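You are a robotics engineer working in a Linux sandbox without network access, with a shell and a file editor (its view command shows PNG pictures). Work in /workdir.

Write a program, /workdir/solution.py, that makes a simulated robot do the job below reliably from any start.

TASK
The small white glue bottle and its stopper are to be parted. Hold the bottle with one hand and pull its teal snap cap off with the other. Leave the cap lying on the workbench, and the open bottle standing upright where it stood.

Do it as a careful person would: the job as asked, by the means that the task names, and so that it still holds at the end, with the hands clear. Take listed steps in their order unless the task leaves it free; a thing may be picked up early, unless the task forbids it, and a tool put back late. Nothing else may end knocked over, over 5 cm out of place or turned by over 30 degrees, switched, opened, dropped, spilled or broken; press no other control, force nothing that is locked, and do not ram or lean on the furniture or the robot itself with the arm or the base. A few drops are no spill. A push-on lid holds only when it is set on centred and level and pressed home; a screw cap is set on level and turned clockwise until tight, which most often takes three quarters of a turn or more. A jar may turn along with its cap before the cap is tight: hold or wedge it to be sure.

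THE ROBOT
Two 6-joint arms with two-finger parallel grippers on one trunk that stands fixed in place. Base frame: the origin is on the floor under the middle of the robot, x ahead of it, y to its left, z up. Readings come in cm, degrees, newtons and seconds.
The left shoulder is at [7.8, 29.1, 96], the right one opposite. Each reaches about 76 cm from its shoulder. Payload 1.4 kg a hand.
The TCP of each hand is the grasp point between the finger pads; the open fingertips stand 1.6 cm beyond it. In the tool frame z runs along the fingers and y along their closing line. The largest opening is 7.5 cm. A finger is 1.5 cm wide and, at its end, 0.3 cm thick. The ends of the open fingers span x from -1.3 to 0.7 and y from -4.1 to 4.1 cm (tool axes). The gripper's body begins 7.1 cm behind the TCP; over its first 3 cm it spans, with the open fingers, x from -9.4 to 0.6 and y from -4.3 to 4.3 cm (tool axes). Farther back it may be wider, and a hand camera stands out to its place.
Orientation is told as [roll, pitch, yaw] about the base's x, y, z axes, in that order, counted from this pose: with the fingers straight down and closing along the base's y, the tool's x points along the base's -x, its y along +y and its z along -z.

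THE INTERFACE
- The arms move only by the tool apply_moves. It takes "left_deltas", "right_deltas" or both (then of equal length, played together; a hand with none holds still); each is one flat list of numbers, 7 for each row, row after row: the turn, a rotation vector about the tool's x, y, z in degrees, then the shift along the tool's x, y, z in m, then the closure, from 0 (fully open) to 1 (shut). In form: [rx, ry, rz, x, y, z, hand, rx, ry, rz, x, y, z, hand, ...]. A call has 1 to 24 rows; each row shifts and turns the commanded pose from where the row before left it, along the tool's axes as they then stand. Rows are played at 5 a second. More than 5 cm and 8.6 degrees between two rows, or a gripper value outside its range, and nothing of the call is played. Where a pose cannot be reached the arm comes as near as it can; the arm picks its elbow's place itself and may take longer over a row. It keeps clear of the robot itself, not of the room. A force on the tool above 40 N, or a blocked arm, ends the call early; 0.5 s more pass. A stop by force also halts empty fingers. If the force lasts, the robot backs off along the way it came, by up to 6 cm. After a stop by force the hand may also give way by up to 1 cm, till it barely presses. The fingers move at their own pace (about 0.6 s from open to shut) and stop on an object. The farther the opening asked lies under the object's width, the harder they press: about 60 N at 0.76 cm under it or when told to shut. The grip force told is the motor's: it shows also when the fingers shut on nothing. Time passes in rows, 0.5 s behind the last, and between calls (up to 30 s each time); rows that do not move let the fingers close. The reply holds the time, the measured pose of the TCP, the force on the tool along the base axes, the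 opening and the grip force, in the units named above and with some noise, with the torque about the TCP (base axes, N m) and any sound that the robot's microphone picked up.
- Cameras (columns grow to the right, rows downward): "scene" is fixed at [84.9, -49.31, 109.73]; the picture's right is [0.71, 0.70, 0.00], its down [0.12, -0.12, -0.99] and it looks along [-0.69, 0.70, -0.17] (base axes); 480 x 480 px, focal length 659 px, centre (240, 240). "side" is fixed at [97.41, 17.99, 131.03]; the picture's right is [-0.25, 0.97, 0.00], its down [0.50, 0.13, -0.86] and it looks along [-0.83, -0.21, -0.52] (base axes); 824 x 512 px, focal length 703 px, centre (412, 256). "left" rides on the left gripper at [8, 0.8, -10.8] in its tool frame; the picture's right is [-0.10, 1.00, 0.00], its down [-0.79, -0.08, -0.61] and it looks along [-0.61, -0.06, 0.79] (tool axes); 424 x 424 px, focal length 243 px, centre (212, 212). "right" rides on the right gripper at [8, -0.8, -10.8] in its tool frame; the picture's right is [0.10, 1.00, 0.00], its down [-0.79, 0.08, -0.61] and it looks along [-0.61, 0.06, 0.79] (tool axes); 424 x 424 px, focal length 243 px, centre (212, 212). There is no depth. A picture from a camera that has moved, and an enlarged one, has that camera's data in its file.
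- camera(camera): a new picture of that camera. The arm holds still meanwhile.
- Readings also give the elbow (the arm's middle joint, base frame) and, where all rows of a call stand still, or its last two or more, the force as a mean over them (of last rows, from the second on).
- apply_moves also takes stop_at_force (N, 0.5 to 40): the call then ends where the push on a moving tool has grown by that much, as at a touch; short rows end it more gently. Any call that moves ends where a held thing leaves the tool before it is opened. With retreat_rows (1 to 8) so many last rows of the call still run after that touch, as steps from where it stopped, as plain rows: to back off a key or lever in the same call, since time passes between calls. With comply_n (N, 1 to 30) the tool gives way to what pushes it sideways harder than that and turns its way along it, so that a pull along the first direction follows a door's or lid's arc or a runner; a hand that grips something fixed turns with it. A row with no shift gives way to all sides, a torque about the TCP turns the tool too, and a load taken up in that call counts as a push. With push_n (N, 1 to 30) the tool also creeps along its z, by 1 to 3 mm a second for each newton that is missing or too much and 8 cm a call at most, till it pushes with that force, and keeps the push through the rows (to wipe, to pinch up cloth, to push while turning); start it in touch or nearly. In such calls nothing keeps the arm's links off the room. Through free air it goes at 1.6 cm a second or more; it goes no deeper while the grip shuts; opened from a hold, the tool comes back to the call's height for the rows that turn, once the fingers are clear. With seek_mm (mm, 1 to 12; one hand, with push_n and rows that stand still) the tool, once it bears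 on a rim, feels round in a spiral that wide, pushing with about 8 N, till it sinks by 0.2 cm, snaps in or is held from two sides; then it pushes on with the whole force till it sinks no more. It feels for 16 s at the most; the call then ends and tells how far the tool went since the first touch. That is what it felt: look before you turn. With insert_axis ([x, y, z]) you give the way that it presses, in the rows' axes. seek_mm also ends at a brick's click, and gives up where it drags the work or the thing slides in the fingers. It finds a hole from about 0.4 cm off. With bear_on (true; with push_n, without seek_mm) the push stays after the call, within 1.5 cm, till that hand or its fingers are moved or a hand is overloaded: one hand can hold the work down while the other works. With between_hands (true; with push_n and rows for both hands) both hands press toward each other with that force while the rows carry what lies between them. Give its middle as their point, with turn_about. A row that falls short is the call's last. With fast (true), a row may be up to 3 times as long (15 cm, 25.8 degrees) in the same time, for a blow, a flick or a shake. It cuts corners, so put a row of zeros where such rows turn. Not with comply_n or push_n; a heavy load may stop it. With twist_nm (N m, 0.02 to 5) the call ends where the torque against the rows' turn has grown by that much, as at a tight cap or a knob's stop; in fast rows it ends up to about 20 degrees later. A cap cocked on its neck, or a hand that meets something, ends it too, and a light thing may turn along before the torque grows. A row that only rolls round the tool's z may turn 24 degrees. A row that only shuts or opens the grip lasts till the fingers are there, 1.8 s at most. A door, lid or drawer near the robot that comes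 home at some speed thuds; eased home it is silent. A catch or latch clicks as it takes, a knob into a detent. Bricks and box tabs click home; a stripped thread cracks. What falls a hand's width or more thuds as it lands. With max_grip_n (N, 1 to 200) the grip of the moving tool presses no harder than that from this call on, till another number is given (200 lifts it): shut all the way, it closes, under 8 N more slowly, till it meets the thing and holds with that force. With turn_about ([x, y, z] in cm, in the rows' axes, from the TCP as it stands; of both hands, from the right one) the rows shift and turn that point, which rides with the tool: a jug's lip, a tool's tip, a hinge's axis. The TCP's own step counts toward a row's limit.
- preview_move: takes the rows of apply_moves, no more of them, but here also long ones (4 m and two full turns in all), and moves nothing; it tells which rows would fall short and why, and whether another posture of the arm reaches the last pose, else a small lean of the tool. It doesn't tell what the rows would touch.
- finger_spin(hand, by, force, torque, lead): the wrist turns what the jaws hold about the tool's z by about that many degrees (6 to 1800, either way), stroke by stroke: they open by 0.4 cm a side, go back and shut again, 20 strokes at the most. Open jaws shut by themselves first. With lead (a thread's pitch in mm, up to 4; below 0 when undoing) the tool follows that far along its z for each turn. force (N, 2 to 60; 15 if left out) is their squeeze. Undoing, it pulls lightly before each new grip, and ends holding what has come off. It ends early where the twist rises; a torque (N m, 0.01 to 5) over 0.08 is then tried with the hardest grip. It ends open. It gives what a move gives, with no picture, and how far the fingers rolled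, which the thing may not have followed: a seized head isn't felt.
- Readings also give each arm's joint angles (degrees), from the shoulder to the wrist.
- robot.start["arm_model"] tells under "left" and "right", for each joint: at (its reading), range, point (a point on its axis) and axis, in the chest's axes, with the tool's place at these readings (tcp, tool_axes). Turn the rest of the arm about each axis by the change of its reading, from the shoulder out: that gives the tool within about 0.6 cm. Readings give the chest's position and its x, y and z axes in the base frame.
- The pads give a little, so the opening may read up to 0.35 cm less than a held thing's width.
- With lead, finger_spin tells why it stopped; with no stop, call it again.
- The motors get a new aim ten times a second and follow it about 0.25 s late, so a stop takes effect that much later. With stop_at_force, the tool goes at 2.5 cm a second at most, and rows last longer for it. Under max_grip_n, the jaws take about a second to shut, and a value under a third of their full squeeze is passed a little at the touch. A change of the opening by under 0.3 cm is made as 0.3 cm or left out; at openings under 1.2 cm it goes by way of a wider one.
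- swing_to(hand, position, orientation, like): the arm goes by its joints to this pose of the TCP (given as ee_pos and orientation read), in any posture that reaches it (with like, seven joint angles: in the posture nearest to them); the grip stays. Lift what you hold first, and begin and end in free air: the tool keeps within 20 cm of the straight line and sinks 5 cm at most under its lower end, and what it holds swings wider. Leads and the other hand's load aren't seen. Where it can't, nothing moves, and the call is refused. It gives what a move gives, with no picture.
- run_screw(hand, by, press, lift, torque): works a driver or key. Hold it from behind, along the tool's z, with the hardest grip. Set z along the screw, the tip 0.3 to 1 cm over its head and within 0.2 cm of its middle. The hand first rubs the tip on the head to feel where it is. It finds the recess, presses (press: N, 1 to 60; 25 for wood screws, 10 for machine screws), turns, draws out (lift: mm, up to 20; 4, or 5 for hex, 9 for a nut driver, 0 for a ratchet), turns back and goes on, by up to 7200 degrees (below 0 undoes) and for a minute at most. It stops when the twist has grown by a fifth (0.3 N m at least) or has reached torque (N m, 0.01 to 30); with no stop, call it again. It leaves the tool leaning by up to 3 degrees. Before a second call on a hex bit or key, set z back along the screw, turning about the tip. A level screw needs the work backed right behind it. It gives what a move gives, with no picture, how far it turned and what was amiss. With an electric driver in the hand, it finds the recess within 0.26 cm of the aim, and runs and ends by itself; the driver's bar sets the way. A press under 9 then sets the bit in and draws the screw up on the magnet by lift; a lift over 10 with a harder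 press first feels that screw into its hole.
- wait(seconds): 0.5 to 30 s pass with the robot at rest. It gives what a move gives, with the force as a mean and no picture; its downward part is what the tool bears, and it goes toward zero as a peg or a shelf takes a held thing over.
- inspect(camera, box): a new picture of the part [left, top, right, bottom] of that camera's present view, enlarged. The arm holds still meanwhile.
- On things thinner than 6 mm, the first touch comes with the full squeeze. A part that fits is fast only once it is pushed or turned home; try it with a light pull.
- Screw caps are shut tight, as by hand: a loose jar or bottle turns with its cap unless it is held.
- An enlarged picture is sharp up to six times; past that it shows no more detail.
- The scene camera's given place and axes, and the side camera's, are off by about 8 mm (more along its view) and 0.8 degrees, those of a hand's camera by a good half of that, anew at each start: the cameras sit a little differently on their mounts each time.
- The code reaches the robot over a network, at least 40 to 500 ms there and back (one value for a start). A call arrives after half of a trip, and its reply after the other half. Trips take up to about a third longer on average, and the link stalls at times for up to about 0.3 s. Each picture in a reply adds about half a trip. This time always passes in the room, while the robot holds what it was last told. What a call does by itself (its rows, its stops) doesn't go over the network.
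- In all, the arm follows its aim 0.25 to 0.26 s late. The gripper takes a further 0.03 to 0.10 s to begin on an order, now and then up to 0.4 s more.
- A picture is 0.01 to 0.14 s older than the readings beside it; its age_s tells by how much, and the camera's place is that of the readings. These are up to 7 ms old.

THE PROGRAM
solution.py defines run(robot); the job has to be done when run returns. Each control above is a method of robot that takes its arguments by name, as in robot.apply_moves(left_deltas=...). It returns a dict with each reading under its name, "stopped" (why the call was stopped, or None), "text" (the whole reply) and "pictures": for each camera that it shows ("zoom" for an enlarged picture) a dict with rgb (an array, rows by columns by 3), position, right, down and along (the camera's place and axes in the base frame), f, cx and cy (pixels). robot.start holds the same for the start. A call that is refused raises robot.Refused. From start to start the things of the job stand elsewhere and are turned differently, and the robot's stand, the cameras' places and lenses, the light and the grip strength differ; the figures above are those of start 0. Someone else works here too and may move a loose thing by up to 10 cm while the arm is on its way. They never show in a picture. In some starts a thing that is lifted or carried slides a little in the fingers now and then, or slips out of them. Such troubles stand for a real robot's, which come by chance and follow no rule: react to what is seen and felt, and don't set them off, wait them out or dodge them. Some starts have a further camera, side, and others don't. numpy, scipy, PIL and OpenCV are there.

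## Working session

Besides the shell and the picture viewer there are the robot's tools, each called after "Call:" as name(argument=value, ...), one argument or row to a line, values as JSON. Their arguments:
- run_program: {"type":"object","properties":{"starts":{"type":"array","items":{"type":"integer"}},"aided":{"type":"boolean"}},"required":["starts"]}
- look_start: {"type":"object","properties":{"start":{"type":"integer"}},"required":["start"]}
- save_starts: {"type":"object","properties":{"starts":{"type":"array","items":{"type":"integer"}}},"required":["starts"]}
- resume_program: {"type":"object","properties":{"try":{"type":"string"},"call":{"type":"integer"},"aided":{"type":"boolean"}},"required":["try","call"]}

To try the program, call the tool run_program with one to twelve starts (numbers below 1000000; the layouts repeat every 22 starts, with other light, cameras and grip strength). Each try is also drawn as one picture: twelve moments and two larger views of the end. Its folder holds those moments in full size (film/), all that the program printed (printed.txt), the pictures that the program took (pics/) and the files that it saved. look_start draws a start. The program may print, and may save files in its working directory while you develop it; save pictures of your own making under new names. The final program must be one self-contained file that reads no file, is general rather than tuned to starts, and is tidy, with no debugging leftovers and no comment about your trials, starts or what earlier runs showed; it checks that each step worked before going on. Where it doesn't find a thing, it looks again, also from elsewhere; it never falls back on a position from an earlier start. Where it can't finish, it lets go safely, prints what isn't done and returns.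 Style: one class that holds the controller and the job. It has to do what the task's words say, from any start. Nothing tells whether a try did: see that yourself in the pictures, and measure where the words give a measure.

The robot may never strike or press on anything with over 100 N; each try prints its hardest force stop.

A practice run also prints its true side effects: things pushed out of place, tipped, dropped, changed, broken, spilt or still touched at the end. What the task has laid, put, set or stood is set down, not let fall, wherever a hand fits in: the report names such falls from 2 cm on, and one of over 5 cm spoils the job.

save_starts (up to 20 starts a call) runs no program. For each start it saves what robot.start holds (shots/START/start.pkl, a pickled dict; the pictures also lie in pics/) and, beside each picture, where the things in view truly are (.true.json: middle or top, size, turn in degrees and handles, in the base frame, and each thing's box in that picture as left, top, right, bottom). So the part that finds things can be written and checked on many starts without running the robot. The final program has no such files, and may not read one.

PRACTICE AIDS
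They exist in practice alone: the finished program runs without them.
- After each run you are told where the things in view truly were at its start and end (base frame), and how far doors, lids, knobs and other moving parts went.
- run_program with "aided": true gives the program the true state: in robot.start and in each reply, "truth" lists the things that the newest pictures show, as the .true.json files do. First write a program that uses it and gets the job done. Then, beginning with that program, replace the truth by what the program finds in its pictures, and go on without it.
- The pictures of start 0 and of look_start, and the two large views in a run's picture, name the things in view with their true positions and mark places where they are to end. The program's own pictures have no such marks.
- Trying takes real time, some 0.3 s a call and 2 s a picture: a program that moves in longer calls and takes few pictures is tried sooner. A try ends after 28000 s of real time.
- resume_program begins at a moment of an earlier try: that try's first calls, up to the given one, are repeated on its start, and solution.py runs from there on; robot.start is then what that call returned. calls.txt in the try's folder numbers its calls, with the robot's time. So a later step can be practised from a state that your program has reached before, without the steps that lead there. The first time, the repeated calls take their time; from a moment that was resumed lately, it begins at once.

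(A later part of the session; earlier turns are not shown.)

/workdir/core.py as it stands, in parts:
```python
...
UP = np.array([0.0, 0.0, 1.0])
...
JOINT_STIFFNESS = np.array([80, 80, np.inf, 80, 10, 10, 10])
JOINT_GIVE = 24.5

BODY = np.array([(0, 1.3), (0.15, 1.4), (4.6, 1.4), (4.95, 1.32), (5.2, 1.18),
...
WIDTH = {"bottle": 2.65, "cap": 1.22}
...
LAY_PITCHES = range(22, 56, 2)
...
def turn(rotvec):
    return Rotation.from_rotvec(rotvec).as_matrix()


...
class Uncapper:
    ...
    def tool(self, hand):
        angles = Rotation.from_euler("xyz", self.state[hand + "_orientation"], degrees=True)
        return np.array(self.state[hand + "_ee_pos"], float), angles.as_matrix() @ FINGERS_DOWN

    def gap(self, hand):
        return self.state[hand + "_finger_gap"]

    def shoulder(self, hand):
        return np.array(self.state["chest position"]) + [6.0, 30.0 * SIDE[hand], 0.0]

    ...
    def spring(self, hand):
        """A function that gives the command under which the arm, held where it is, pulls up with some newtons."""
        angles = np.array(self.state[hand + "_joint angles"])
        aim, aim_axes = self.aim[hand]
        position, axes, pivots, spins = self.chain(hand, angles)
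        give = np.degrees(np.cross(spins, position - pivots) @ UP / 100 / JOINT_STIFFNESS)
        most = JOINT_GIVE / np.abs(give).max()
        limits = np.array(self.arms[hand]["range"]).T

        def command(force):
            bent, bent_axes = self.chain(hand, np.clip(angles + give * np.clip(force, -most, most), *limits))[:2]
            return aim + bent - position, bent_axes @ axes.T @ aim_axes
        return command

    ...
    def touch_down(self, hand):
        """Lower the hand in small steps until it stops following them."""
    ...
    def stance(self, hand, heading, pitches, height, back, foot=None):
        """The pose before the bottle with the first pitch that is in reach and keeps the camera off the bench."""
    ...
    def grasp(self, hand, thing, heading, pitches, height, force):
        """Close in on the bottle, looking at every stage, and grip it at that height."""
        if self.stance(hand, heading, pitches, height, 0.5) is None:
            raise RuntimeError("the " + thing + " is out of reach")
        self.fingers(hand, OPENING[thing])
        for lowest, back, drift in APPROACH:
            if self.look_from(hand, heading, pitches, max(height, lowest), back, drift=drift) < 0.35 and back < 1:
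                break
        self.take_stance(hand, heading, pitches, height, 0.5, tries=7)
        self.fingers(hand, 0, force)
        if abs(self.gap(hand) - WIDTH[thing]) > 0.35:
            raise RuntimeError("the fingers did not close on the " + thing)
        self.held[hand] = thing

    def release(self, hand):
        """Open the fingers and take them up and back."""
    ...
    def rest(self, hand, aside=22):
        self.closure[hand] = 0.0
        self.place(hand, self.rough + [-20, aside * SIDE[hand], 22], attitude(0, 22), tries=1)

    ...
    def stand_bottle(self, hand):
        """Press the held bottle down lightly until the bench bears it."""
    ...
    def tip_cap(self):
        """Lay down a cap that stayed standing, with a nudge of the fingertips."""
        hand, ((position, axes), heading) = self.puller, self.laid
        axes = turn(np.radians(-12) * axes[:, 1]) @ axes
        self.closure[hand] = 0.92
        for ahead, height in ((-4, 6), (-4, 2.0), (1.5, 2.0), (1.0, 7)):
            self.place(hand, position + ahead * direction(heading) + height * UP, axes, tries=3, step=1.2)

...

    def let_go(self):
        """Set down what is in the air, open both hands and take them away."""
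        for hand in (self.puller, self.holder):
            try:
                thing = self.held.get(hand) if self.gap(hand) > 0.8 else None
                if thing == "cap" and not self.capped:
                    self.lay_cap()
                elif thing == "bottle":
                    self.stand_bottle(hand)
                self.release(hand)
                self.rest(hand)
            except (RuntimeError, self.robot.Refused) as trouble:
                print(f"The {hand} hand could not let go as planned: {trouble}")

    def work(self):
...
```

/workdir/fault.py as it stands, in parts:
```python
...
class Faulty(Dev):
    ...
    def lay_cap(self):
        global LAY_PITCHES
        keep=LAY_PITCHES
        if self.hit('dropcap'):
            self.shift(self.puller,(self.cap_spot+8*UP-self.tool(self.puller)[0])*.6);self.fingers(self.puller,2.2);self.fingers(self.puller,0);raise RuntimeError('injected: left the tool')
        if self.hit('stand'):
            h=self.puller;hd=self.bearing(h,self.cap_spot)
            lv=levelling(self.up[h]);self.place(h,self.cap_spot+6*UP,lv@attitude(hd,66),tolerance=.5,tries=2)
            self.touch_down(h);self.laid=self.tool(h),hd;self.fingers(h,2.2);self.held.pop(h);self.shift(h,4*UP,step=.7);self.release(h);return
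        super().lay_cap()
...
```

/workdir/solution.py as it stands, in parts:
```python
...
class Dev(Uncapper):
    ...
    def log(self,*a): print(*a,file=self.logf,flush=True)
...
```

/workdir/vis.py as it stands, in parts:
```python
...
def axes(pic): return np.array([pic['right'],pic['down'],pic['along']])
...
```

```bash
cd /workdir && sed -n 322,530p core.py
```

```text
            points, normals, teal = self.outline(pic, foot, axis)
            teal_only = stage < 4
            if teal.sum() < 15:
                return 0.0, foot, axis
            if teal_only:
                points, normals, teal = points[teal], normals[teal], teal[teal]
            offsets, clarity, scale = self.edge_offsets(pic, points, normals, teal, reach, teal_only)
            pivot = foot + middle * axis
            first = unit(np.cross(axis, pivot - pic["position"]))
            tilts = np.array([first, np.cross(axis, first)])
            swell = (points - pivot) @ first * (normals @ first)
            jacobian = np.c_[normals, np.cross(points - pivot, normals) @ tilts.T, swell]
            prior = np.diag([0.02] * 3 + [lean ** -2] * 2 + [girth ** -2])
            upright = np.r_[0, 0, 0, tilts @ np.cross(axis, up), 0]
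            change, spread = np.zeros(6), max(reach / 3, 0.67 / scale, 0.025)
            for _ in range(5):
                weights = clarity / (1 + ((offsets - jacobian @ change) / spread) ** 2) ** 2 / (2.5 * spread) ** 2
                weighted = jacobian.T * weights
                change = np.linalg.solve(weighted @ jacobian + prior, weighted @ offsets + prior @ upright)
            axis = turn(change[3:5] @ tilts) @ axis
            foot = pivot + change[:3] - middle * axis
        good = (np.abs(offsets - jacobian @ change) < max(0.06, 1 / scale)) & (clarity > 0.25)
        return (2 * good[teal].mean() + good[~teal].sum() / max((~teal).sum(), 10)) / 3, foot, axis

    @staticmethod
    def tealness(pic, foot, axis, heights, radius):
        """How teal the bottle's near side is at those heights."""
        front = unit(np.cross(axis, np.cross(pic["position"] - foot, axis)))
        angles = np.linspace(-0.9, 0.9, 7)[:, None]
        ring = radius * (np.cos(angles) * front + np.sin(angles) * np.cross(axis, front))
        uv = project(pic, foot + np.array(heights)[:, None, None] * axis + ring)
        return np.percentile(sample(pic["teal"], uv) * in_view(pic, uv, 0), 60)

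    @staticmethod
    def teal_patches(pic, least=14):
        for level in (0.13, 0.22, 0.33):
            _, labels, stats, _ = cv2.connectedComponentsWithStats((pic["teal"] > level).astype(np.uint8))
            for i in np.argsort(-stats[1:, cv2.CC_STAT_AREA])[:12] + 1:
                if stats[i, cv2.CC_STAT_AREA] >= least:
                    yield np.argwhere(labels == i)[:, ::-1]

    @staticmethod
    def extent(pic, pixels, up):
        """A patch's line of sight, the level direction across it, and its angular height and width."""
        rays = ray(pic, pixels)
        sight = unit(rays.mean(0))
        sideways = unit(np.cross(up, sight))
        tall, wide = (np.ptp(np.percentile(rays @ axis, [1, 99])) + 1 / pic["f"]
                      for axis in (np.cross(sight, sideways), sideways))
        return sight, sideways, tall, wide

    def bottle_guesses(self, pic, up):
        """Where the foot would be if a teal patch were the cap, or the label's band."""
        guesses = []
        for pixels in self.teal_patches(pic):
            sight, sideways, tall, wide = self.extent(pic, pixels, up)
            steep = abs(sight @ up)
            flat = np.sqrt(1 - steep ** 2)
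            if self.capped and 1.1 < tall / wide < 5:
                foot = pic["position"] + sight * (2.72 * flat + 0.9 * steep) / tall - 7.95 * up
            elif 1.5 < wide / tall < 7:
                foot = pic["position"] + sight * (2.75 / wide - 1.1 * flat) + 1.1 * np.cross(sideways, up) - 3.68 * up
            else:
                continue
            if all(np.linalg.norm(foot - g) > 0.04 * np.linalg.norm(foot - pic["position"]) for g in guesses):
                guesses.append(foot)
        return guesses

    def teal_places(self, pic):
        """Where on the bench the bottle would stand if a teal speck were part of it, likeliest first."""
        mark, places = 7.95 if self.capped else 3.68, []
        for pixels in self.teal_patches(pic, least=4):
            sight = ray(pic, pixels.mean(0))
            distance = (self.rough[2] + mark - pic["position"][2]) / min(sight[2], -0.05)
            place = pic["position"] + distance * sight - mark * UP
            if np.linalg.norm(place - self.rough) < 45 and all(np.linalg.norm(place - other) > 5 for other in places):
                places.append(place)
        return sorted(places, key=lambda place: np.linalg.norm(place - self.rough))

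    def find_bottle(self, camera, pic, near, within):
        """The best upright bottle in the picture not farther than `within` from `near`, or None."""
        up, lean = self.up[camera], 0.05 if camera in SIDE else 0.015
        fits = []
        for guess in self.bottle_guesses(pic, up) + [near]:
            if np.linalg.norm(guess - near) > within + 0.3 * np.linalg.norm(near - pic["position"]):
                continue
            score, foot, axis = self.fit_bottle(pic, guess, up, lean)
            marked = (self.tealness(pic, foot, axis, CAP_HEIGHTS, 0.5) if self.capped
                      else self.tealness(pic, foot, axis, (3.47, 3.9), 1.4))
            plain = self.tealness(pic, foot, axis, (4.3, 4.6, 4.9), 1.38)
            standing = axis @ UP > 0.95 and abs(foot[2] - self.rough[2]) < 12
            if score > 0.45 and marked > max(0.12, plain + 0.1) and standing and np.linalg.norm(foot - near) < within:
                fits.append((score, foot, axis))
        return max(fits, key=lambda fit: fit[0], default=None)

    def sight(self, camera, within=14.0):
        """Look for the bottle about where this camera expects it; gives how far off it was, or None."""
        expected = self.foot[camera]
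        pic = self.close_up(camera, expected + 4.7 * UP, 8.0)
        fit = self.find_bottle(camera, pic, expected, within)
        if fit is None or np.linalg.norm(fit[1] - expected) > 4:
            fit = self.find_bottle(camera, self.picture(camera), expected, within) or fit
            if fit is None:
                return None
            fit = self.find_bottle(camera, self.close_up(camera, fit[1] + 4.7 * UP, 8.0), fit[1], 6.0)
            if fit is None:
                return None
        _, foot, up = fit
        middle = expected + 5 * self.up[camera]
        change, line = foot + 5 * up - middle, unit(middle - pic["position"])
        if pic["position"][2] < foot[2] - 1:
            # From below the bench top the foot is hidden, so the range is only half trusted.
            change -= 0.5 * (change @ line) * line
        self.foot[camera], self.up[camera] = middle + change - 5 * up, up
        return np.linalg.norm(change)

    def scan(self, camera):
        """Search one camera's whole view for the bottle, enlarging the likely places."""
        self.up[camera] = UP
        pic = self.picture(camera)
        fit = self.find_bottle(camera, pic, self.rough, 45)
        for place in ([fit[1]] if fit else []) + self.teal_places(pic)[:2]:
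            self.foot[camera] = place
            if self.sight(camera) is not None:
                return True
        return False

    @staticmethod
    def find_fingertip(pic, point, side):
        """The pixel of a dark fingertip against the bench, or None."""
        scale = pic["f"] / np.linalg.norm(point - pic["position"])
        half = int(0.9 * scale)
        y, x = np.mgrid[-half:half + 1, -half:half + 1] / scale
        wedge = (y > 0) & (x * side > -0.12 - 0.1 * y) & (x * side < 0.12 + 0.5 * y)
        kernel = np.where(wedge, -1 / wedge.sum(), 1 / (~wedge).sum()).astype(np.float32)
        response = cv2.filter2D(np.log(pic["grey"] + 15), -1, kernel)
        pixels = np.indices(response.shape).transpose(1, 2, 0)[..., ::-1]
        response[np.linalg.norm(pixels - project(pic, point), axis=-1) > 1.3 * scale] = -9
        steps = np.arange(-60, 60) * 0.01 * scale
        grid = pixels.reshape(-1, 2)[response.argmax()] + np.stack(np.meshgrid(steps, steps), -1)
        patch = sample(pic["grey"], grid)
        dark = patch < (np.median(patch[:30]) + patch[95:, 50:70].mean()) / 2
        labels = cv2.connectedComponents(dark.astype(np.uint8))[1]
        if response.max() < 0.5 or not dark[100, 60]:
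            return None
        rows, columns = np.nonzero(labels == labels[100, 60])
        end = rows < np.percentile(rows, 0.5) + 25
        if rows.min() < 5 or np.ptp(columns[end]) > 60:
            return None
        return grid[rows[end], columns[end]].mean(0)

    def calibrate(self, hand):
        """Find where the hand's camera really sits, from its view of the two open fingertips."""
        position, axes = self.tool(hand)
        pic = self.close_up(hand, position + axes @ (FINGERTIP * [1, 0, 1]), 5.9)
        lhs, rhs = [], []
        for side in (-1, 1):
            tip = position + axes @ (FINGERTIP * [1, side, 1])
            pixel = self.find_fingertip(pic, tip, side)
            if pixel is None:
                return False
            across = np.eye(3) - np.outer(ray(pic, pixel), ray(pic, pixel))
            lhs.append(across)
            rhs.append(across @ (tip - pic["position"]))
        offset, misfit = np.linalg.lstsq(np.vstack(lhs), np.concatenate(rhs), rcond=None)[:2]
        if misfit[0] > 0.15 ** 2 or np.linalg.norm(offset) > 2.2:
            return False
        self.mount[hand] = self.mount[hand] + axes.T @ offset
        return True

    def find_edge(self, hand, spot):
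        """The bench's front edge: its distance from a spot on the bench and the heading square to it."""
        pic, up = self.picture(hand), self.up[hand]
        light = np.log(pic["grey"] + 10)
        depths, along = np.arange(-26, 0.5, 0.1), np.arange(-16, 16.1, 0.5)
        best = (0.0, None, None)
        for heading in np.arange(-20, 20.1, 0.5):
            inward = levelling(up) @ direction(heading)
            uv = project(pic, spot + depths[:, None, None] * inward + along[:, None] * np.cross(up, inward))
            values, visible = sample(light, uv), in_view(pic, uv)
            visible = visible[8:] & visible[:-8]
            rise = np.clip(values[8:] - values[:-8], -0.1, 1) + np.clip(values[5:-3] - values[3:-5], -0.1, 1)
            scores = (rise * visible).sum(1) / np.maximum(visible.sum(1), 20)
            if scores.max() > best[0]:
                best = scores.max(), -depths[scores.argmax() + 4], heading
        return (best[1], best[2] * (abs(best[2]) > 12)) if best[0] > 0.4 else None

    def free_spot(self, hand):
        """A bare piece of bench near the edge, on that hand's side of the bottle."""
        pic, level = self.picture(hand), levelling(self.up[hand])
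        inward, aside = level @ direction(self.square), level @ direction(self.square + 90 * SIDE[hand])
        across, along = np.meshgrid(np.arange(-2, 5, 0.25), np.arange(-4, 4, 0.25))
        patch = across[..., None] * inward + along[..., None] * aside
        spots = [self.foot[hand] + (LAY_DEPTH - self.depth) * inward + away * aside for away in (14, 17, 20, 23)]
        colours = np.array([sample(pic["soft"], project(pic, spot + patch)).reshape(-1, 3) for spot in spots])
        unevenness = np.percentile(np.linalg.norm(colours - np.median(colours, (0, 1)), axis=-1), 97, axis=1)
        stretch = np.linalg.norm(spots - self.shoulder(hand), axis=1)
        return spots[np.argmin(np.maximum(unevenness, 3.0) + 0.1 * stretch)]

    def find_cap(self, hand):
        """Whether the loose cap is seen lying or standing on the bench; None if it is not seen."""
        pic, foot, up = self.picture(hand), self.foot[hand], self.up[hand]
        for pixels in self.teal_patches(pic):
            sight, _, tall, wide = self.extent(pic, pixels, up)
            distance = ((foot - pic["position"]) @ up + 0.6) / min(sight @ up, -1e-3)
            beside_bottle = abs((foot - pic["position"]) @ unit(np.cross(up, sight))) > 1.5
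            if beside_bottle and distance < 60 and 0.7 < min(tall, wide) * distance and 1.3 < max(tall, wide) * distance < 4.5:
                return "standing" if tall > 2.15 * wide else "lying"
        return None
```

```bash
cd /workdir && grep -n -A40 'FAULT stand' runs/023_start0/log.txt | cut -c1-200 | head -90
```

```text
80:!!! FAULT stand
81-mv l t71 [57.27 21.39 86.28] lag [ 0.18 -0.57  0.68] [-0.  -0.4 -0.6] F [0.2, -0.7, 2.1] gap 1.21 29.3 q5 -42.4 
82-mv l t72 [56.64 21.85 85.61] lag [ 0.11 -0.43  0.55] [ 0.1 -0.2 -0.3] F [0.4, -0.9, 1.9] gap 1.21 29.3 q5 -44.3 
83-  placed [-0.07  0.15 -0.13]
84-== touch_down left
85-mv l t73 [56.64 22.02 84.83] lag [ 0.11 -0.26  0.47] [ 0.1 -0.1 -0.2] F [0.6, 0.4, 2.7] gap 1.21 29.3 q5 -45.9 
86-mv l t74 [56.57 22.04 84.11] lag [ 0.04 -0.24  0.45] [ 0.1 -0.2 -0.2] F [0.1, -0.5, 1.4] gap 1.21 29.1 q5 -47.6 
87-mv l t75 [56.56 22.15 83.25] lag [ 0.03 -0.13  0.29] [ 0.1  0.  -0.1] F [-1.1, -0.2, 2.5] gap 1.21 29.6 q5 -48.9 
88-mv l t76 [56.64 22.15 82.74] lag [ 0.11 -0.13  0.48] [ 0.  -0.3 -0.1] F [-2.2, -0.8, 3.1] gap 1.21 29.3 q5 -50.5 
89-mv l t78 [56.58 22.18 81.98] lag [ 0.05 -0.1   0.42] [ 0.1  0.  -0.1] F [-0.5, -0.6, 1.8] gap 1.21 29.0 q5 -51.6 
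90-mv l t79 [56.51 22.16 81.24] lag [-0.02 -0.12  0.38] [ 0.1  0.  -0.1] F [-0.4, -1.1, 2.1] gap 1.21 29.6 q5 -53.0 
91-mv l t80 [56.53 22.21 80.66] lag [ 0.   -0.07  0.5 ] [ 0.  -0.2 -0.1] F [-2.3, -1.2, 1.1] gap 1.21 29.3 q5 -54.7 
92-mv l t81 [56.77 22.17 80.62] lag [ 0.24 -0.11  1.16] [-0.2 -1.6 -0.1] F [-1.8, -0.6, 3.8] gap 1.21 29.5 q5 -57.1 
93-mv l t82 [57.22 22.02 80.6 ] lag [ 0.69 -0.26  1.84] [-0.5 -3.  -0.1] F [-3.2, 0.7, 4.0] gap 1.21 28.9 q5 -59.4 
94-mv l t84 [57.56 21.97 80.56] lag [ 1.03 -0.31  2.5 ] [-0.7 -4.3 -0.1] F [-4.2, 0.6, 6.2] gap 1.21 29.1 q5 -61.5 
95-mv l t85 [57.42 21.97 80.7 ] lag [ 0.89 -0.31  1.24] [-0.5 -3.4 -0.1] F [1.7, 0.0, -0.9] gap 1.21 29.6 q5 -59.7 
96-mv l t86 [57.1  22.03 80.22] lag [ 0.57 -0.25  0.76] [-0.4 -2.3 -0.2] F [1.4, -0.9, 0.3] gap 2.2 0.0 q5 -58.8 
97-mv l t88 [56.51 22.19 82.96] lag [-0.02 -0.09 -0.5 ] [ 0.   0.2 -0.2] F [0.7, -0.2, -2.3] gap 2.2 0.0 q5 -49.2 
98-== release left
99-mv l t90 [56.41 22.22 82.87] lag [-0.12 -0.06 -0.59] [ 0.2  0.7 -0.1] F [1.1, 0.1, -2.4] gap 3.4 0.0 q5 -48.6 
100-mv l t91 [53.84 22.57 86.31] lag [ 0.18 -0.14 -0.24] [ 0.  -0.1  0. ] F [3.8, 0.1, -2.7] gap 3.4 0.0 q5 -47.0 
101-  placed [ 0.29 -0.08  0.35]
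102-mv l t93 [50.51 23.25 95.25] lag [ 0.11 -0.    0.05] [ 0.5 -0.5  0.1] F [2.8, -1.5, -0.5] gap 3.4 0.0 q5 -25.3 
103-  placed [-0.07  0.13  0.29]
104-== release right
105-mv r t94 [55.36 -0.11 80.41] lag [ 0.18 -0.04  0.7 ] [ 0.4 -1.  -0. ] F [-1.2, -1.9, 1.5] gap 7.51 0.2 q5 -83.7 
106-mv r t96 [52.97 -1.97 82.48] lag [ 0.02  0.03 -0.67] [-0.6  1.   0.2] F [1.4, 0.9, -2.5] gap 7.51 0.1 q5 -85.0 
107-  placed [-0.16  0.08 -1.37]
108-mv r t98 [50.84 -3.77 92.85] lag [ 0.03  0.22 -0.67] [0.3 0.6 0.1] F [0.8, 0.8, -1.9] gap 7.51 0.0 q5 -32.9 
109-  placed [0.02 0.19 0.  ]
110-mv r t101 [ 34.39 -21.95  99.88] lag [ 0.07  0.19 -0.42] [-0.   0.4  0.7] F [-1.2, 1.2, -1.2] gap 7.51 0.1 q5 58.9 
111-  placed [ 0.04 -0.03  0.25]
112-== check_bottle
113-== measure left
114-mv l t104 [46.2   4.96 88.7 ] lag [-0.1   0.23  0.25] [-0.6 -0.4  0.1] F [-4.5, 2.3, 0.0] gap 3.4 0.1 q5 -16.1 
115-  placed [-0.18  0.21  0.23]
116-FIT 17 left ('0.84', array([57.58, -2.15, 79.14]), 'd', array([ 1.5 , -1.36, -0.03]), array([-1.8, -1. ]), 'teal -0.00 0.34 -0.03')
117-EDGE (np.float64(3.899999999999686), np.float64(0.0))
118-== check_cap
119-mv l t109 [46.55 28.47 89.26] lag [-0.12  0.3  -0.03] [ 0.1 -0.   0.6] F [-3.0, -1.1, -1.4] gap 3.4 0.0 q5 -5.4 
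120-  placed [-0.02  0.06 -0.29]
```

```bash
cd /workdir && sed -n 120,175p runs/023_start0/log.txt | cut -c1-200; ls runs/023_start0 runs/023_start0/pics | head -80; tail -20 runs/023_start0/printed.txt
```

```text
  placed [-0.02  0.06 -0.29]
== find_cap left
  -> standing
== tip_cap
mv l t112 [53.24 22.5  86.75] lag [-0.35  0.18  0.02] [ 0.3  0.2 -0.2] F [0.2, -0.2, -1.2] gap 0.58 0.0 q5 -78.5 
mv l t114 [53.52 22.59 86.7 ] lag [-0.3   0.15  0.02] [ 0.4 -0.  -0.1] F [-1.7, -0.2, 2.8] gap 0.58 0.3 q5 -79.1 
  placed [ 0.05 -0.03  0.  ]
mv l t116 [53.45 22.61 82.73] lag [-0.32  0.14  0.05] [0.2 0.1 0.1] F [-2.1, 0.3, 3.0] gap 0.58 0.1 q5 -87.3 
  placed [-0.02 -0.01  0.03]
mv l t118 [59.1  21.68 83.26] lag [-0.12  0.1   0.61] [-0.2 -0.8  0.2] F [-3.1, 0.8, 1.6] gap 0.58 0.0 q5 -77.8 
mv l t119 [58.89 21.68 82.46] lag [-0.13  0.05  0.37] [-0.3 -0.3  0.2] F [-1.9, -0.2, 0.7] gap 0.58 0.0 q5 -76.6 
mv l t120 [58.95 21.69 82.6 ] lag [-0.08  0.01  0.27] [-0.3 -0.1 -0. ] F [-0.6, 0.3, 2.1] gap 0.58 0.1 q5 -77.0 
  placed [ 0.05 -0.04 -0.1 ]
mv l t122 [58.55 21.84 87.33] lag [ 0.06  0.04 -0.1 ] [-0.3 -0.2 -0.2] F [3.1, -0.6, -3.5] gap 0.58 0.0 q5 -69.5 
mv l t123 [58.33 21.8  87.56] lag [-0.02  0.04 -0.24] [-0.2  0.1 -0.1] F [1.2, 0.0, -5.8] gap 0.58 0.0 q5 -68.6 
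  placed [-0.08 -0.01 -0.14]
mv l t126 [46.26 28.33 89.01] lag [-0.33 -0.04 -0.78] [-0.   0.8  0.3] F [1.0, 0.4, -2.5] gap 7.51 0.0 q5 -6.0 
  placed [-0.31 -0.08 -0.54]
== find_cap left
  -> standing
== tip_cap
mv l t129 [53.48 22.86 87.63] lag [-0.32  0.2   0.15] [0.3 0.1 0.1] F [-1.5, 0.1, 3.9] gap 1.1 0.1 q5 -77.8 
mv l t130 [53.49 22.65 86.47] lag [-0.3   0.24 -0.08] [0.3 0.4 0.1] F [-2.1, 0.7, 2.4] gap 0.59 0.1 q5 -78.8 
mv l t131 [53.61 22.59 86.6 ] lag [-0.17  0.21 -0.18] [0.3 0.4 0. ] F [-0.7, 1.1, -0.4] gap 0.59 0.1 q5 -78.8 
  placed [ 0.14 -0.03 -0.1 ]
mv l t133 [53.44 22.64 83.03] lag [-0.2   0.23  0.15] [ 0.2  0.3 -0. ] F [-1.4, 0.8, 3.4] gap 0.59 0.0 q5 -87.4 
mv l t134 [53.67 22.56 82.96] lag [-0.    0.17  0.41] [ 0.1 -0.  -0.1] F [-1.3, 0.8, 2.6] gap 0.59 0.0 q5 -87.4 
mv l t136 [53.57 22.55 82.63] lag [0.1  0.11 0.34] [ 0.  -0.3 -0.1] F [-0.7, 1.4, 1.1] gap 0.59 0.1 q5 -88.0 
  placed [ 0.1  -0.07 -0.07]
mv l t138 [58.78 21.84 83.03] lag [-0.02  0.22  0.67] [-0.2 -1.3 -0.2] F [-3.0, 0.4, 2.6] gap 0.59 0.0 q5 -78.8 
mv l t139 [58.85 21.72 82.45] lag [-0.07  0.21  0.42] [-0.1 -0.7  0.1] F [-3.2, -0.4, 2.6] gap 0.59 0.0 q5 -76.5 
mv l t140 [58.85 21.67 82.43] lag [-0.12  0.15  0.15] [ 0.  -0.2  0.3] F [-1.9, 1.2, 1.9] gap 0.59 0.1 q5 -76.7 
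  placed [-0.05 -0.06 -0.27]
mv l t142 [58.52 21.69 87.17] lag [-0.01  0.04 -0.38] [-0.  -0.1  0.2] F [-0.2, 0.2, 0.5] gap 0.59 0.2 q5 -69.5 
mv l t144 [58.45 21.75 87.71] lag [ 0.03 -0.02 -0.37] [-0.1 -0.1  0.1] F [4.2, -1.5, -4.0] gap 0.59 0.1 q5 -68.8 
  placed [ 0.04 -0.06  0.01]
mv l t146 [35.93 21.76 95.07] lag [-0.26  0.32 -0.39] [ 0.1  0.2 -0.2] F [-0.8, 1.2, -3.0] gap 7.51 0.0 q5 6.9 
  placed [-0.29  0.34 -0.03]
== find_cap left
  -> standing
== tip_cap
mv l t152 [53.41 22.35 87.11] lag [-0.32  0.05  0.02] [-0.2  0.3  0.2] F [-2.3, 0.4, 2.9] gap 0.74 0.1 q5 -77.8 
mv l t153 [53.52 22.53 86.57] lag [-0.27 -0.03 -0.11] [0.  0.3 0.2] F [-2.3, -0.6, 1.1] gap 0.74 0.0 q5 -79.1 
  placed [ 0.05 -0.09 -0.13]
mv l t155 [53.64 22.74 82.97] lag [-0.1   0.09  0.16] [0.  0.2 0.3] F [-1.3, 0.3, 3.6] gap 0.74 0.0 q5 -87.0 
mv l t156 [53.57 22.57 82.82] lag [-0.01  0.04  0.28] [0.  0.1 0.3] F [-1.0, -0.1, 1.4] gap 0.74 0.0 q5 -87.5 
  placed [ 0.1  -0.05  0.12]
mv l t158 [59.   21.82 83.  ] lag [0.09 0.13 0.58] [-0.1 -0.8  0.3] F [-3.1, -0.7, 3.0] gap 0.74 0.1 q5 -78.2 
mv l t159 [58.92 21.74 82.74] lag [0.11 0.15 0.62] [-0.2 -1.3  0.2] F [-2.1, 0.2, 2.2] gap 0.74 0.0 q5 -78.0 
  placed [0.02 0.01 0.04]
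mv l t161 [58.3  21.9  86.86] lag [ 0.01  0.24 -0.22] [-0.1 -0.2  0.2] F [4.1, 0.4, -5.3] gap 0.74 0.1 q5 -68.6 
mv l t162 [58.28 21.84 87.4 ] lag [-0.12  0.27 -0.52] [0.  0.4 0.2] F [-1.4, 0.1, -0.4] gap 0.74 0.0 q5 -68.3 
mv l t164 [58.34 21.76 87.68] lag [-0.19  0.22 -0.54] [0.1 0.5 0. ] F [3.1, 1.4, -3.6] gap 0.74 0.1 q5 -69.0 
  placed [-0.07 -0.05 -0.02]
mv l t166 [42.74 13.7  93.71] lag [0.13 0.47 0.02] [-0.1 -0.  -0.2] F [-1.6, 4.0, -1.4] gap 7.45 0.1 q5 27.7 
  placed [0.32 0.25 0.56]
runs/023_start0:
calls.txt
film
film.png
fit_01_scene.jpg
fit_02_scene.jpg
fit_05_left.jpg
fit_08_right.jpg
fit_10_right.jpg
fit_11_right.jpg
fit_12_right.jpg
fit_13_left.jpg
fit_14_left.jpg
fit_15_left.jpg
fit_16_left.jpg
fit_17_left.jpg
log.txt
pics
printed.txt
solution.py
state.pkl

runs/023_start0/pics:
000_left.json
000_left.png
000_right.json
000_right.png
000_scene.json
000_scene.png
000_side.json
000_side.png
001_scene.json
001_scene.png
002_zoom.json
002_zoom.png
004_zoom.json
004_zoom.png
006_zoom.json
006_zoom.png
009_zoom.json
009_zoom.png
010_left.json
010_left.png
013_left.json
013_left.png
015_zoom.json
015_zoom.png
016_right.json
016_right.png
021_zoom.json
021_zoom.png
026_zoom.json
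026_zoom.png
032_zoom.json
032_zoom.png
039_zoom.json
039_zoom.png
042_zoom.json
042_zoom.png
046_zoom.json
046_zoom.png
050_zoom.json
050_zoom.png
089_zoom.json
089_zoom.png
090_left.json
090_left.png
091_zoom.json
091_zoom.png
094_left.json
094_left.png
106_left.json
106_left.png
122_left.json
122_left.png
135_left.json
135_left.png
148_left.json
148_left.png
fault 0 stand
Not done: the cap is off, but was not seen lying on the bench.
F 11
```

```bash
cd /workdir && grep -n -A32 '== lay_cap' runs/018_start100/log.txt | cut -c1-200 | head -60; grep -n -A8 '== check_cap' runs/018_start100/log.txt | cut -c1-200
```

```text
134:== lay_cap
135-mv r t120 [ 56.39 -28.69  86.59] lag [-0.01  0.28  0.3 ] [ 0.2 -0.8  0.8] F [-5.8, -0.1, -0.4] gap 1.19 33.7 q5 29.7 
136-  placed [ 0.14  0.14 -0.28]
137-EDGE (np.float64(4.19999999999969), np.float64(0.0))
138-== touch_down right
139-mv r t122 [ 56.52 -28.68  86.23] lag [0.12 0.29 0.64] [ 0.2 -0.8  0.8] F [-1.1, 0.2, 1.4] gap 1.19 34.3 q5 29.1 
140-mv r t123 [ 56.58 -28.69  85.62] lag [0.18 0.28 0.73] [ 0.2 -0.9  0.8] F [-1.1, 0.6, 2.6] gap 1.19 33.5 q5 27.9 
141-mv r t124 [ 56.62 -28.68  84.88] lag [0.22 0.29 0.69] [ 0.2 -0.9  0.8] F [0.9, 0.5, 2.1] gap 1.19 34.3 q5 26.7 
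142-mv r t125 [ 56.61 -28.7   84.19] lag [0.21 0.27 0.7 ] [ 0.2 -0.8  0.8] F [-0.2, 0.2, 2.3] gap 1.19 34.0 q5 25.4 
143-mv r t126 [ 56.62 -28.74  83.46] lag [0.22 0.23 0.67] [ 0.2 -0.9  0.7] F [-3.5, 0.7, 1.9] gap 1.19 34.1 q5 24.0 
144-mv r t127 [ 56.63 -28.76  82.87] lag [0.23 0.21 0.78] [ 0.2 -0.9  0.7] F [0.6, 0.4, 1.9] gap 1.19 33.8 q5 22.9 
145-mv r t129 [ 56.55 -28.76  82.  ] lag [0.15 0.21 0.61] [ 0.2 -0.8  0.7] F [-2.1, -0.3, 0.3] gap 1.19 33.8 q5 21.4 
146-mv r t130 [ 56.65 -28.76  81.38] lag [0.25 0.21 0.69] [ 0.2 -0.9  0.7] F [0.3, 0.8, 1.4] gap 1.19 33.8 q5 20.2 
147-mv r t131 [ 56.61 -28.76  80.78] lag [0.21 0.21 0.79] [ 0.2 -0.8  0.7] F [-0.2, 0.1, 2.4] gap 1.19 34.3 q5 19.4 
148-mv r t132 [ 56.61 -28.76  80.7 ] lag [0.21 0.21 1.41] [ 0.3 -0.8  0.8] F [-0.2, -0.1, 5.3] gap 1.19 34.8 q5 19.2 
149-mv r t133 [ 56.63 -28.73  80.64] lag [0.23 0.24 2.05] [ 0.2 -0.9  0.7] F [0.2, 0.3, 8.1] gap 1.19 34.2 q5 19.1 
150-mv r t134 [ 56.62 -28.74  80.58] lag [0.22 0.23 2.69] [ 0.2 -0.9  0.7] F [-2.4, 0.0, 10.8] gap 1.19 34.5 q5 18.9 
151-mv r t136 [ 56.61 -28.72  80.71] lag [0.21 0.25 1.42] [ 0.2 -0.9  0.7] F [-1.1, 0.0, 5.5] gap 1.19 33.9 q5 19.1 
152-mv r t137 [ 57.51 -28.73  80.71] lag [0.11 0.21 1.42] [ 0.3 -1.2  0.7] F [-7.0, 0.4, 4.3] gap 1.19 33.9 q5 20.0 
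153-mv r t138 [ 57.55 -28.57  80.74] lag [0.15 0.37 1.45] [ 0.4 -1.2  0.7] F [-6.5, 1.0, 4.3] gap 2.19 0.0 q5 20.1 
154-mv r t140 [ 56.92 -28.7   82.14] lag [-0.48  0.24 -1.15] [0.1 1.1 0.6] F [0.4, 0.6, -3.8] gap 2.19 0.0 q5 25.9 
155-== release right
156-mv r t142 [ 57.14 -28.71  82.41] lag [-0.26  0.23 -0.88] [0.1 0.9 0.6] F [-0.7, -0.4, -2.1] gap 3.4 0.1 q5 26.3 
157-mv r t144 [ 54.15 -28.77  85.45] lag [-0.03  0.22 -0.57] [0.1 0.5 0.5] F [4.8, 0.1, -1.3] gap 3.4 0.0 q5 27.1 
158-  placed [ 0.23 -0.01  0.31]
159-mv r t145 [ 50.87 -29.03  94.39] lag [-0.08  0.01 -0.32] [0.3 1.  0.1] F [4.7, -0.9, 0.8] gap 3.4 0.0 q5 23.3 
160-  placed [-0.05 -0.21  0.25]
161-== release left
162-mv l t147 [56.77 -9.01 78.22] lag [ 0.2  -0.02  0.93] [-0.6 -0.8  0.3] F [-2.2, 1.1, 2.6] gap 7.48 0.0 q5 -67.2 
163-mv l t148 [54.27 -7.09 79.99] lag [-0.04  0.06 -0.67] [0.6 0.8 0.2] F [3.2, -2.4, -0.5] gap 7.48 0.0 q5 -70.1 
164-  placed [-0.24  0.09 -1.6 ]
165-mv l t150 [52.14 -5.03 90.21] lag [-0.1   0.29 -1.05] [0.6 0.8 0.3] F [-2.6, 2.2, -2.4] gap 7.48 0.0 q5 -31.0 
166-  placed [-0.06  0.23 -0.38]
218:== check_cap
219-mv r t199 [ 46.26 -35.82  90.5 ] lag [-0.13  0.03  0.14] [-0.2 -0.3 -0.1] F [-3.2, 2.0, 1.7] gap 7.48 0.0 q5 -1.9 
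220-  placed [-0.12  0.01  0.74]
221-== find_cap right
222-  -> lying
223-mv r t202 [ 42.98 -30.45  99.44] lag [ 0.01 -0.1   0.04] [ 0.1 -0.5  0.1] F [-2.5, -0.7, -1.4] gap 7.48 0.0 q5 57.0 
224-  placed [ 0.14 -0.14 -0.1 ]
```

```bash
cd /workdir && grep -n -A42 '== pull' runs/023_start7/log.txt | cut -c1-220; grep -c "blocked" runs/01[789]_*/log.txt | grep -v ':0'
```

```text
183:== pull
184-mv l t145 [ 65.8  -14.09  81.13] lag [ 1.6  -0.92  6.86] [-6.4 -9.   0.5] F [-6.3, 4.4, 8.1] gap 2.73 16.2 q5 -46.9 
185-mv r t145 [ 65.88 -13.43  86.99] lag [-0.71 -0.42 -1.95] [-0.8  3.6 -0.7] F [-8.7, -0.3, -1.9] gap 1.23 19.3 q5 -2.6 
186-mv l t147 [ 65.85 -14.03  81.06] lag [ 2.57 -1.5   9.65] [ -8.9 -12.5   0.5] F [6.3, -3.5, 3.3] gap 2.73 16.1 q5 -46.5 
187-mv r t147 [ 65.94 -13.41  87.08] lag [-1.06 -0.57 -3.55] [-1.4  6.3 -1.4] F [-3.5, -0.7, -3.3] gap 1.23 18.6 q5 -2.6 
188-mv l t148 [ 65.76 -14.07  80.76] lag [ 3.53 -2.29 12.14] [-11.2 -15.6   0.4] F [-2.7, 2.2, 9.8] gap 2.71 21.1 q5 -46.2 
189-mv r t148 [ 65.93 -13.4   87.16] lag [-1.42 -0.73 -5.17] [-1.9  9.  -2.1] F [0.2, 0.3, -5.5] gap 1.23 18.3 q5 -2.6 
190-mv l t150 [ 65.68 -14.04  80.63] lag [ 4.62 -3.09 14.72] [-13.9 -19.4   0.4] F [4.4, -3.6, 9.1] gap 2.71 26.1 q5 -46.7 
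191-mv r t150 [ 65.95 -13.4   87.26] lag [-1.68 -0.89 -6.79] [-2.3 11.8 -2.8] F [3.1, -0.2, -6.5] gap 1.22 26.6 q5 -2.8 
192-mv l t151 [ 65.63 -14.04  80.5 ] lag [ 5.87 -4.01 17.21] [-16.5 -22.9   0.5] F [2.2, -1.4, 11.3] gap 2.71 26.7 q5 -46.8 
193-mv r t151 [ 65.98 -13.33  87.37] lag [-1.87 -0.98 -8.4 ] [-2.6 14.3 -3.4] F [4.4, -0.2, -8.9] gap 1.22 26.2 q5 -3.4 
194-mv l t153 [ 65.57 -14.08  80.35] lag [ 7.22 -5.05 19.57] [-18.8 -26.2   0.5] F [1.7, 0.2, 14.5] gap 2.7 31.9 q5 -46.4 
195-mv r t153 [ 66.01 -13.32  87.45] lag [ -2.    -1.12 -10.05] [-3.1 16.9 -4.2] F [0.1, -0.9, -11.1] gap 1.22 31.3 q5 -3.4 
196-mv l t155 [ 65.55 -13.97  79.97] lag [ 8.72 -6.03 21.59] [-21.  -29.3   0.4] F [0.4, -0.5, 15.6] gap 2.7 32.3 q5 -45.8 
197-mv r t155 [ 66.03 -13.29  87.53] lag [ -2.08  -1.23 -11.7 ] [-3.5 19.5 -5. ] F [-4.0, -0.4, -13.2] gap 1.22 32.0 q5 -3.4 
198-mv l t157 [ 65.61 -13.48  81.71] lag [0. 0. 0.] [0. 0. 0.] F [-11.3, 8.4, 7.5] gap 2.7 31.8 q5 -51.9 stopped in row 3 (left hand): the arm was blocked; the commanded pose is now the measured one heard:pop
199-mv r t157 [ 68.27 -12.35 101.07] lag [0. 0. 0.] [0. 0. 0.] F [-0.1, 0.5, 0.2] gap 1.2 31.8 q5 -15.3 stopped in row 3 (left hand): the arm was blocked; the commanded pose is now the measured one heard:pop
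200-== let_go
201-== lay_cap
202-mv r t161 [ 67.27 -30.    85.25] lag [0.09 0.37 0.42] [ 0.3 -0.7  0.6] F [-10.2, 0.3, -1.0] gap 1.19 31.1 q5 39.7 
203-mv r t162 [ 67.31 -30.3   85.  ] lag [0.23 0.43 0.59] [ 0.4 -0.8  0.7] F [-9.7, -0.1, -1.0] gap 1.19 31.1 q5 41.4 
204-  placed [0.13 0.07 0.17]
205-EDGE (np.float64(4.099999999999689), np.float64(-0.0))
206-== touch_down right
207-mv r t163 [ 67.22 -30.31  84.45] lag [0.14 0.42 0.74] [ 0.4 -0.5  0.7] F [0.0, -0.2, 1.5] gap 1.19 31.0 q5 40.7 
208-mv r t164 [ 67.18 -30.3   83.69] lag [0.1  0.43 0.68] [ 0.4 -0.3  0.7] F [0.4, -0.2, 1.8] gap 1.19 31.1 q5 39.3 
209-mv r t165 [ 67.2  -30.32  82.94] lag [0.12 0.41 0.63] [ 0.4 -0.4  0.7] F [1.4, 0.7, 0.9] gap 1.19 31.3 q5 37.7 
210-mv r t166 [ 67.24 -30.34  82.41] lag [0.16 0.39 0.8 ] [ 0.4 -0.5  0.7] F [1.5, 0.5, 2.1] gap 1.19 30.9 q5 36.5 
211-mv r t167 [ 67.32 -30.35  81.88] lag [0.24 0.38 0.97] [ 0.4 -0.7  0.7] F [0.9, 0.4, 2.1] gap 1.19 31.2 q5 35.4 
212-mv r t168 [ 67.27 -30.35  81.02] lag [0.19 0.38 0.81] [ 0.4 -0.5  0.7] F [2.5, 0.4, 1.7] gap 1.19 30.9 q5 34.0 
213-mv r t169 [ 67.28 -30.34  80.43] lag [0.2  0.39 0.92] [ 0.4 -0.6  0.7] F [0.9, 0.1, 1.7] gap 1.19 30.5 q5 32.8 
214-mv r t170 [ 67.32 -30.34  80.29] lag [0.24 0.39 1.48] [ 0.4 -0.7  0.7] F [1.8, -0.7, 4.1] gap 1.19 31.0 q5 32.4 
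215-mv r t171 [ 67.34 -30.34  80.24] lag [0.26 0.39 2.13] [ 0.4 -0.7  0.7] F [1.0, 0.6, 6.4] gap 1.19 30.8 q5 32.3 
216-mv r t172 [ 67.36 -30.36  80.2 ] lag [0.28 0.37 2.79] [ 0.4 -0.9  0.7] F [3.8, -0.2, 8.3] gap 1.19 31.0 q5 31.8 
217-mv r t173 [ 67.31 -30.36  80.26] lag [0.23 0.37 1.45] [ 0.4 -0.9  0.7] F [-10.4, 0.1, 3.2] gap 1.19 31.1 q5 31.8 
218-mv r t174 [ 68.21 -30.37  80.26] lag [0.13 0.37 1.45] [ 0.4 -0.7  0.7] F [-9.0, 0.6, 2.7] gap 1.19 31.4 q5 36.5 
219-mv r t177 [ 68.23 -30.19  80.37] lag [0.15 0.55 1.56] [ 0.4 -0.8  0.8] F [-0.4, -0.1, -0.2] gap 2.17 0.0 q5 36.5 
220-mv r t179 [ 68.18 -30.62  82.71] lag [ 0.1   0.12 -0.1 ] [ 0.1 -0.1  0.3] F [-4.6, 0.3, 0.1] gap 2.17 0.1 q5 43.3 
221-== release right
222-mv r t180 [ 68.18 -30.61  82.71] lag [ 0.1   0.13 -0.1 ] [ 0.1 -0.2  0.3] F [0.2, -0.1, -0.3] gap 3.38 0.0 q5 43.3 
223-mv r t181 [ 64.88 -30.45  84.92] lag [-0.2   0.26 -0.89] [0.2 1.2 0.4] F [7.4, 0.0, -0.2] gap 3.38 0.1 q5 37.7 
224-  placed [-0.3   0.14 -0.79]
225-mv r t183 [ 62.38 -30.65  94.96] lag [-0.    0.17 -0.64] [-0.2  0.8  0.3] F [-0.4, -0.2, -0.8] gap 3.38 0.1 q5 35.6 
```

```bash
cd /workdir && ls -la core.py solution.py && cat > most.py <<'EOF'
import pickle,sys,glob,numpy as np
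import core
np.set_printoptions(precision=1,suppress=True,linewidth=200)
import re
for d in sorted(glob.glob('runs/01[89]_*'))+['runs/023_start7']:
    L=open(d+'/log.txt').read().split('\n')
    i=[k for k,l in enumerate(L) if l.startswith('== pull')]
    if not i: continue
    rows=[]
    for l in L[i[0]+1:]:
        if l.startswith('=='):break
        rows.append(l)
    k=[j for j,l in enumerate(rows) if 'pop' in l]
    print(d,len(rows)//2,k[0]//2 if k else None)
    if k and k[0]//2>=7:
        for l in rows[k[0]-2:k[0]+2]:print('   ',l[:150])
EOF
python most.py
```

```text
-rw-r--r-- 1 agent agent 40795 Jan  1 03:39 core.py
-rw-r--r-- 1 agent agent 47130 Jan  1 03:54 solution.py
runs/018_start100 9 7
    mv l t112 [56.71 -8.88 77.6 ] lag [ 8.87 -6.41 17.54] [-19.6 -27.4   0. ] F [1.2, -0.9, 15.7] gap 2.7 34.5 q5 -67.0 
    mv r t112 [54.89 -9.59 89.28] lag [ -2.11  -1.23 -10.39] [-4.1 21.1 -3.9] F [3.5, 0.2, -13.0] gap 1.19 34.3 q5 -38.5 
    mv l t113 [56.8  -8.77 77.55] lag [ 9.7  -6.86 18.4 ] [-20.8 -28.9   0.2] F [-0.9, 1.2, 17.3] gap 2.7 33.9 q5 -66.8  heard:pop
    mv r t113 [ 57.24  -8.4  101.61] lag [ 0.16 -0.15  0.37] [ 0.2 -0.2 -0.5] F [-0.3, 0.8, 1.4] gap 1.19 33.8 q5 -53.7  heard:pop
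runs/018_start101 8 6
runs/018_start102 6 4
runs/018_start103 8 6
runs/018_start104 7 5
runs/018_start105 7 5
runs/018_start106 7 5
runs/018_start107 7 5
runs/018_start108 7 5
runs/018_start109 8 6
runs/018_start110 7 5
runs/018_start111 8 6
runs/019_start112 8 6
runs/019_start113 8 6
runs/019_start114 7 5
runs/019_start115 7 5
runs/019_start116 7 5
runs/019_start117 7 5
runs/019_start118 6 4
runs/019_start119 7 5
runs/019_start120 7 5
runs/019_start121 8 6
runs/019_start122 6 4
runs/019_start123 8 6
runs/023_start7 8 7
    mv l t155 [ 65.55 -13.97  79.97] lag [ 8.72 -6.03 21.59] [-21.  -29.3   0.4] F [0.4, -0.5, 15.6] gap 2.7 32.3 q5 -45.8 
    mv r t155 [ 66.03 -13.29  87.53] lag [ -2.08  -1.23 -11.7 ] [-3.5 19.5 -5. ] F [-4.0, -0.4, -13.2] gap 1.22 32.0 q5 -3.4 
    mv l t157 [ 65.61 -13.48  81.71] lag [0. 0. 0.] [0. 0. 0.] F [-11.3, 8.4, 7.5] gap 2.7 31.8 q5 -51.9 stopped in row 3 (left hand): the arm was blocked
    mv r t157 [ 68.27 -12.35 101.07] lag [0. 0. 0.] [0. 0. 0.] F [-0.1, 0.5, 0.2] gap 1.2 31.8 q5 -15.3 stopped in row 3 (left hand): the arm was blocked;
```

```bash
cd /workdir && cp core.py core_v2.py && python - <<'EOF'
s=open('core.py').read()
def rep(a,b):
    global s
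    assert s.count(a)==1,(s.count(a),a)
    s=s.replace(a,b)
rep("JOINT_GIVE = 24.5\n","JOINT_GIVE, TOOL_GIVE = 24.5, 23.0\n")
rep('''        give = np.degrees(np.cross(spins, position - pivots) @ UP / 100 / JOINT_STIFFNESS)
        most = JOINT_GIVE / np.abs(give).max()
''','''        levers = np.cross(spins, position - pivots)
        give = np.degrees(levers @ UP / 100 / JOINT_STIFFNESS)
        most = min(JOINT_GIVE / np.abs(give).max(), TOOL_GIVE / np.linalg.norm(np.radians(give) @ levers))
''')
rep('''        axes = turn(np.radians(-12) * axes[:, 1]) @ axes
        self.closure[hand] = 0.92
        for ahead, height in ((-4, 6), (-4, 2.0), (1.5, 2.0), (1.0, 7)):
''','''        self.closure[hand] = 0.92
        for ahead, height in ((-4, 6), (-4, 1.4), (1.5, 1.4), (1.0, 7)):
''')
rep('''        for hand in (self.puller, self.holder):
            try:
                thing = self.held.get(hand) if self.gap(hand) > 0.8 else None
                if thing == "cap" and not self.capped:
                    self.lay_cap()
                elif thing == "bottle":
                    self.stand_bottle(hand)
                self.release(hand)
                self.rest(hand)
            except (RuntimeError, self.robot.Refused) as trouble:
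                print(f"The {hand} hand could not let go as planned: {trouble}")
''','''        for hand in (self.puller, self.holder):
            for step in (self.set_down, self.release, self.rest):
                try:
                    step(hand)
                except (RuntimeError, self.robot.Refused) as trouble:
                    print(f"The {hand} hand could not let go as planned: {trouble}")
''')
rep('''    def let_go(self):
''','''    def set_down(self, hand):
        if self.grips(hand, "bottle") and self.held.get(hand) == "bottle":
            self.stand_bottle(hand)
        elif self.grips(hand, "cap") and self.held.get(hand) == "cap" and not self.capped:
            self.lay_cap()

    def let_go(self):
''')
rep('''        if abs(self.gap(hand) - WIDTH[thing]) > 0.35:
''','''        if not self.grips(hand, thing):
''')
rep('''    def shoulder(self, hand):
''','''    def grips(self, hand, thing):
        return abs(self.gap(hand) - WIDTH[thing]) < 0.35

    def shoulder(self, hand):
''')
open('core.py','w').write(s)
f=open('fault.py').read()
a="self.touch_down(h);self.laid=self.tool(h),hd;"
assert a in f
f=f.replace(a,"self.touch_down(h);self.laid=(self.tool(h)[0],self.stance(h,hd,LAY_PITCHES,6,0,self.cap_spot)[1]),hd;")
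open('fault.py','w').write(f)
EOF
cat core.py dev.py fault.py > solution.py && python -c "import solution" && echo ok
```

```text
ok
```

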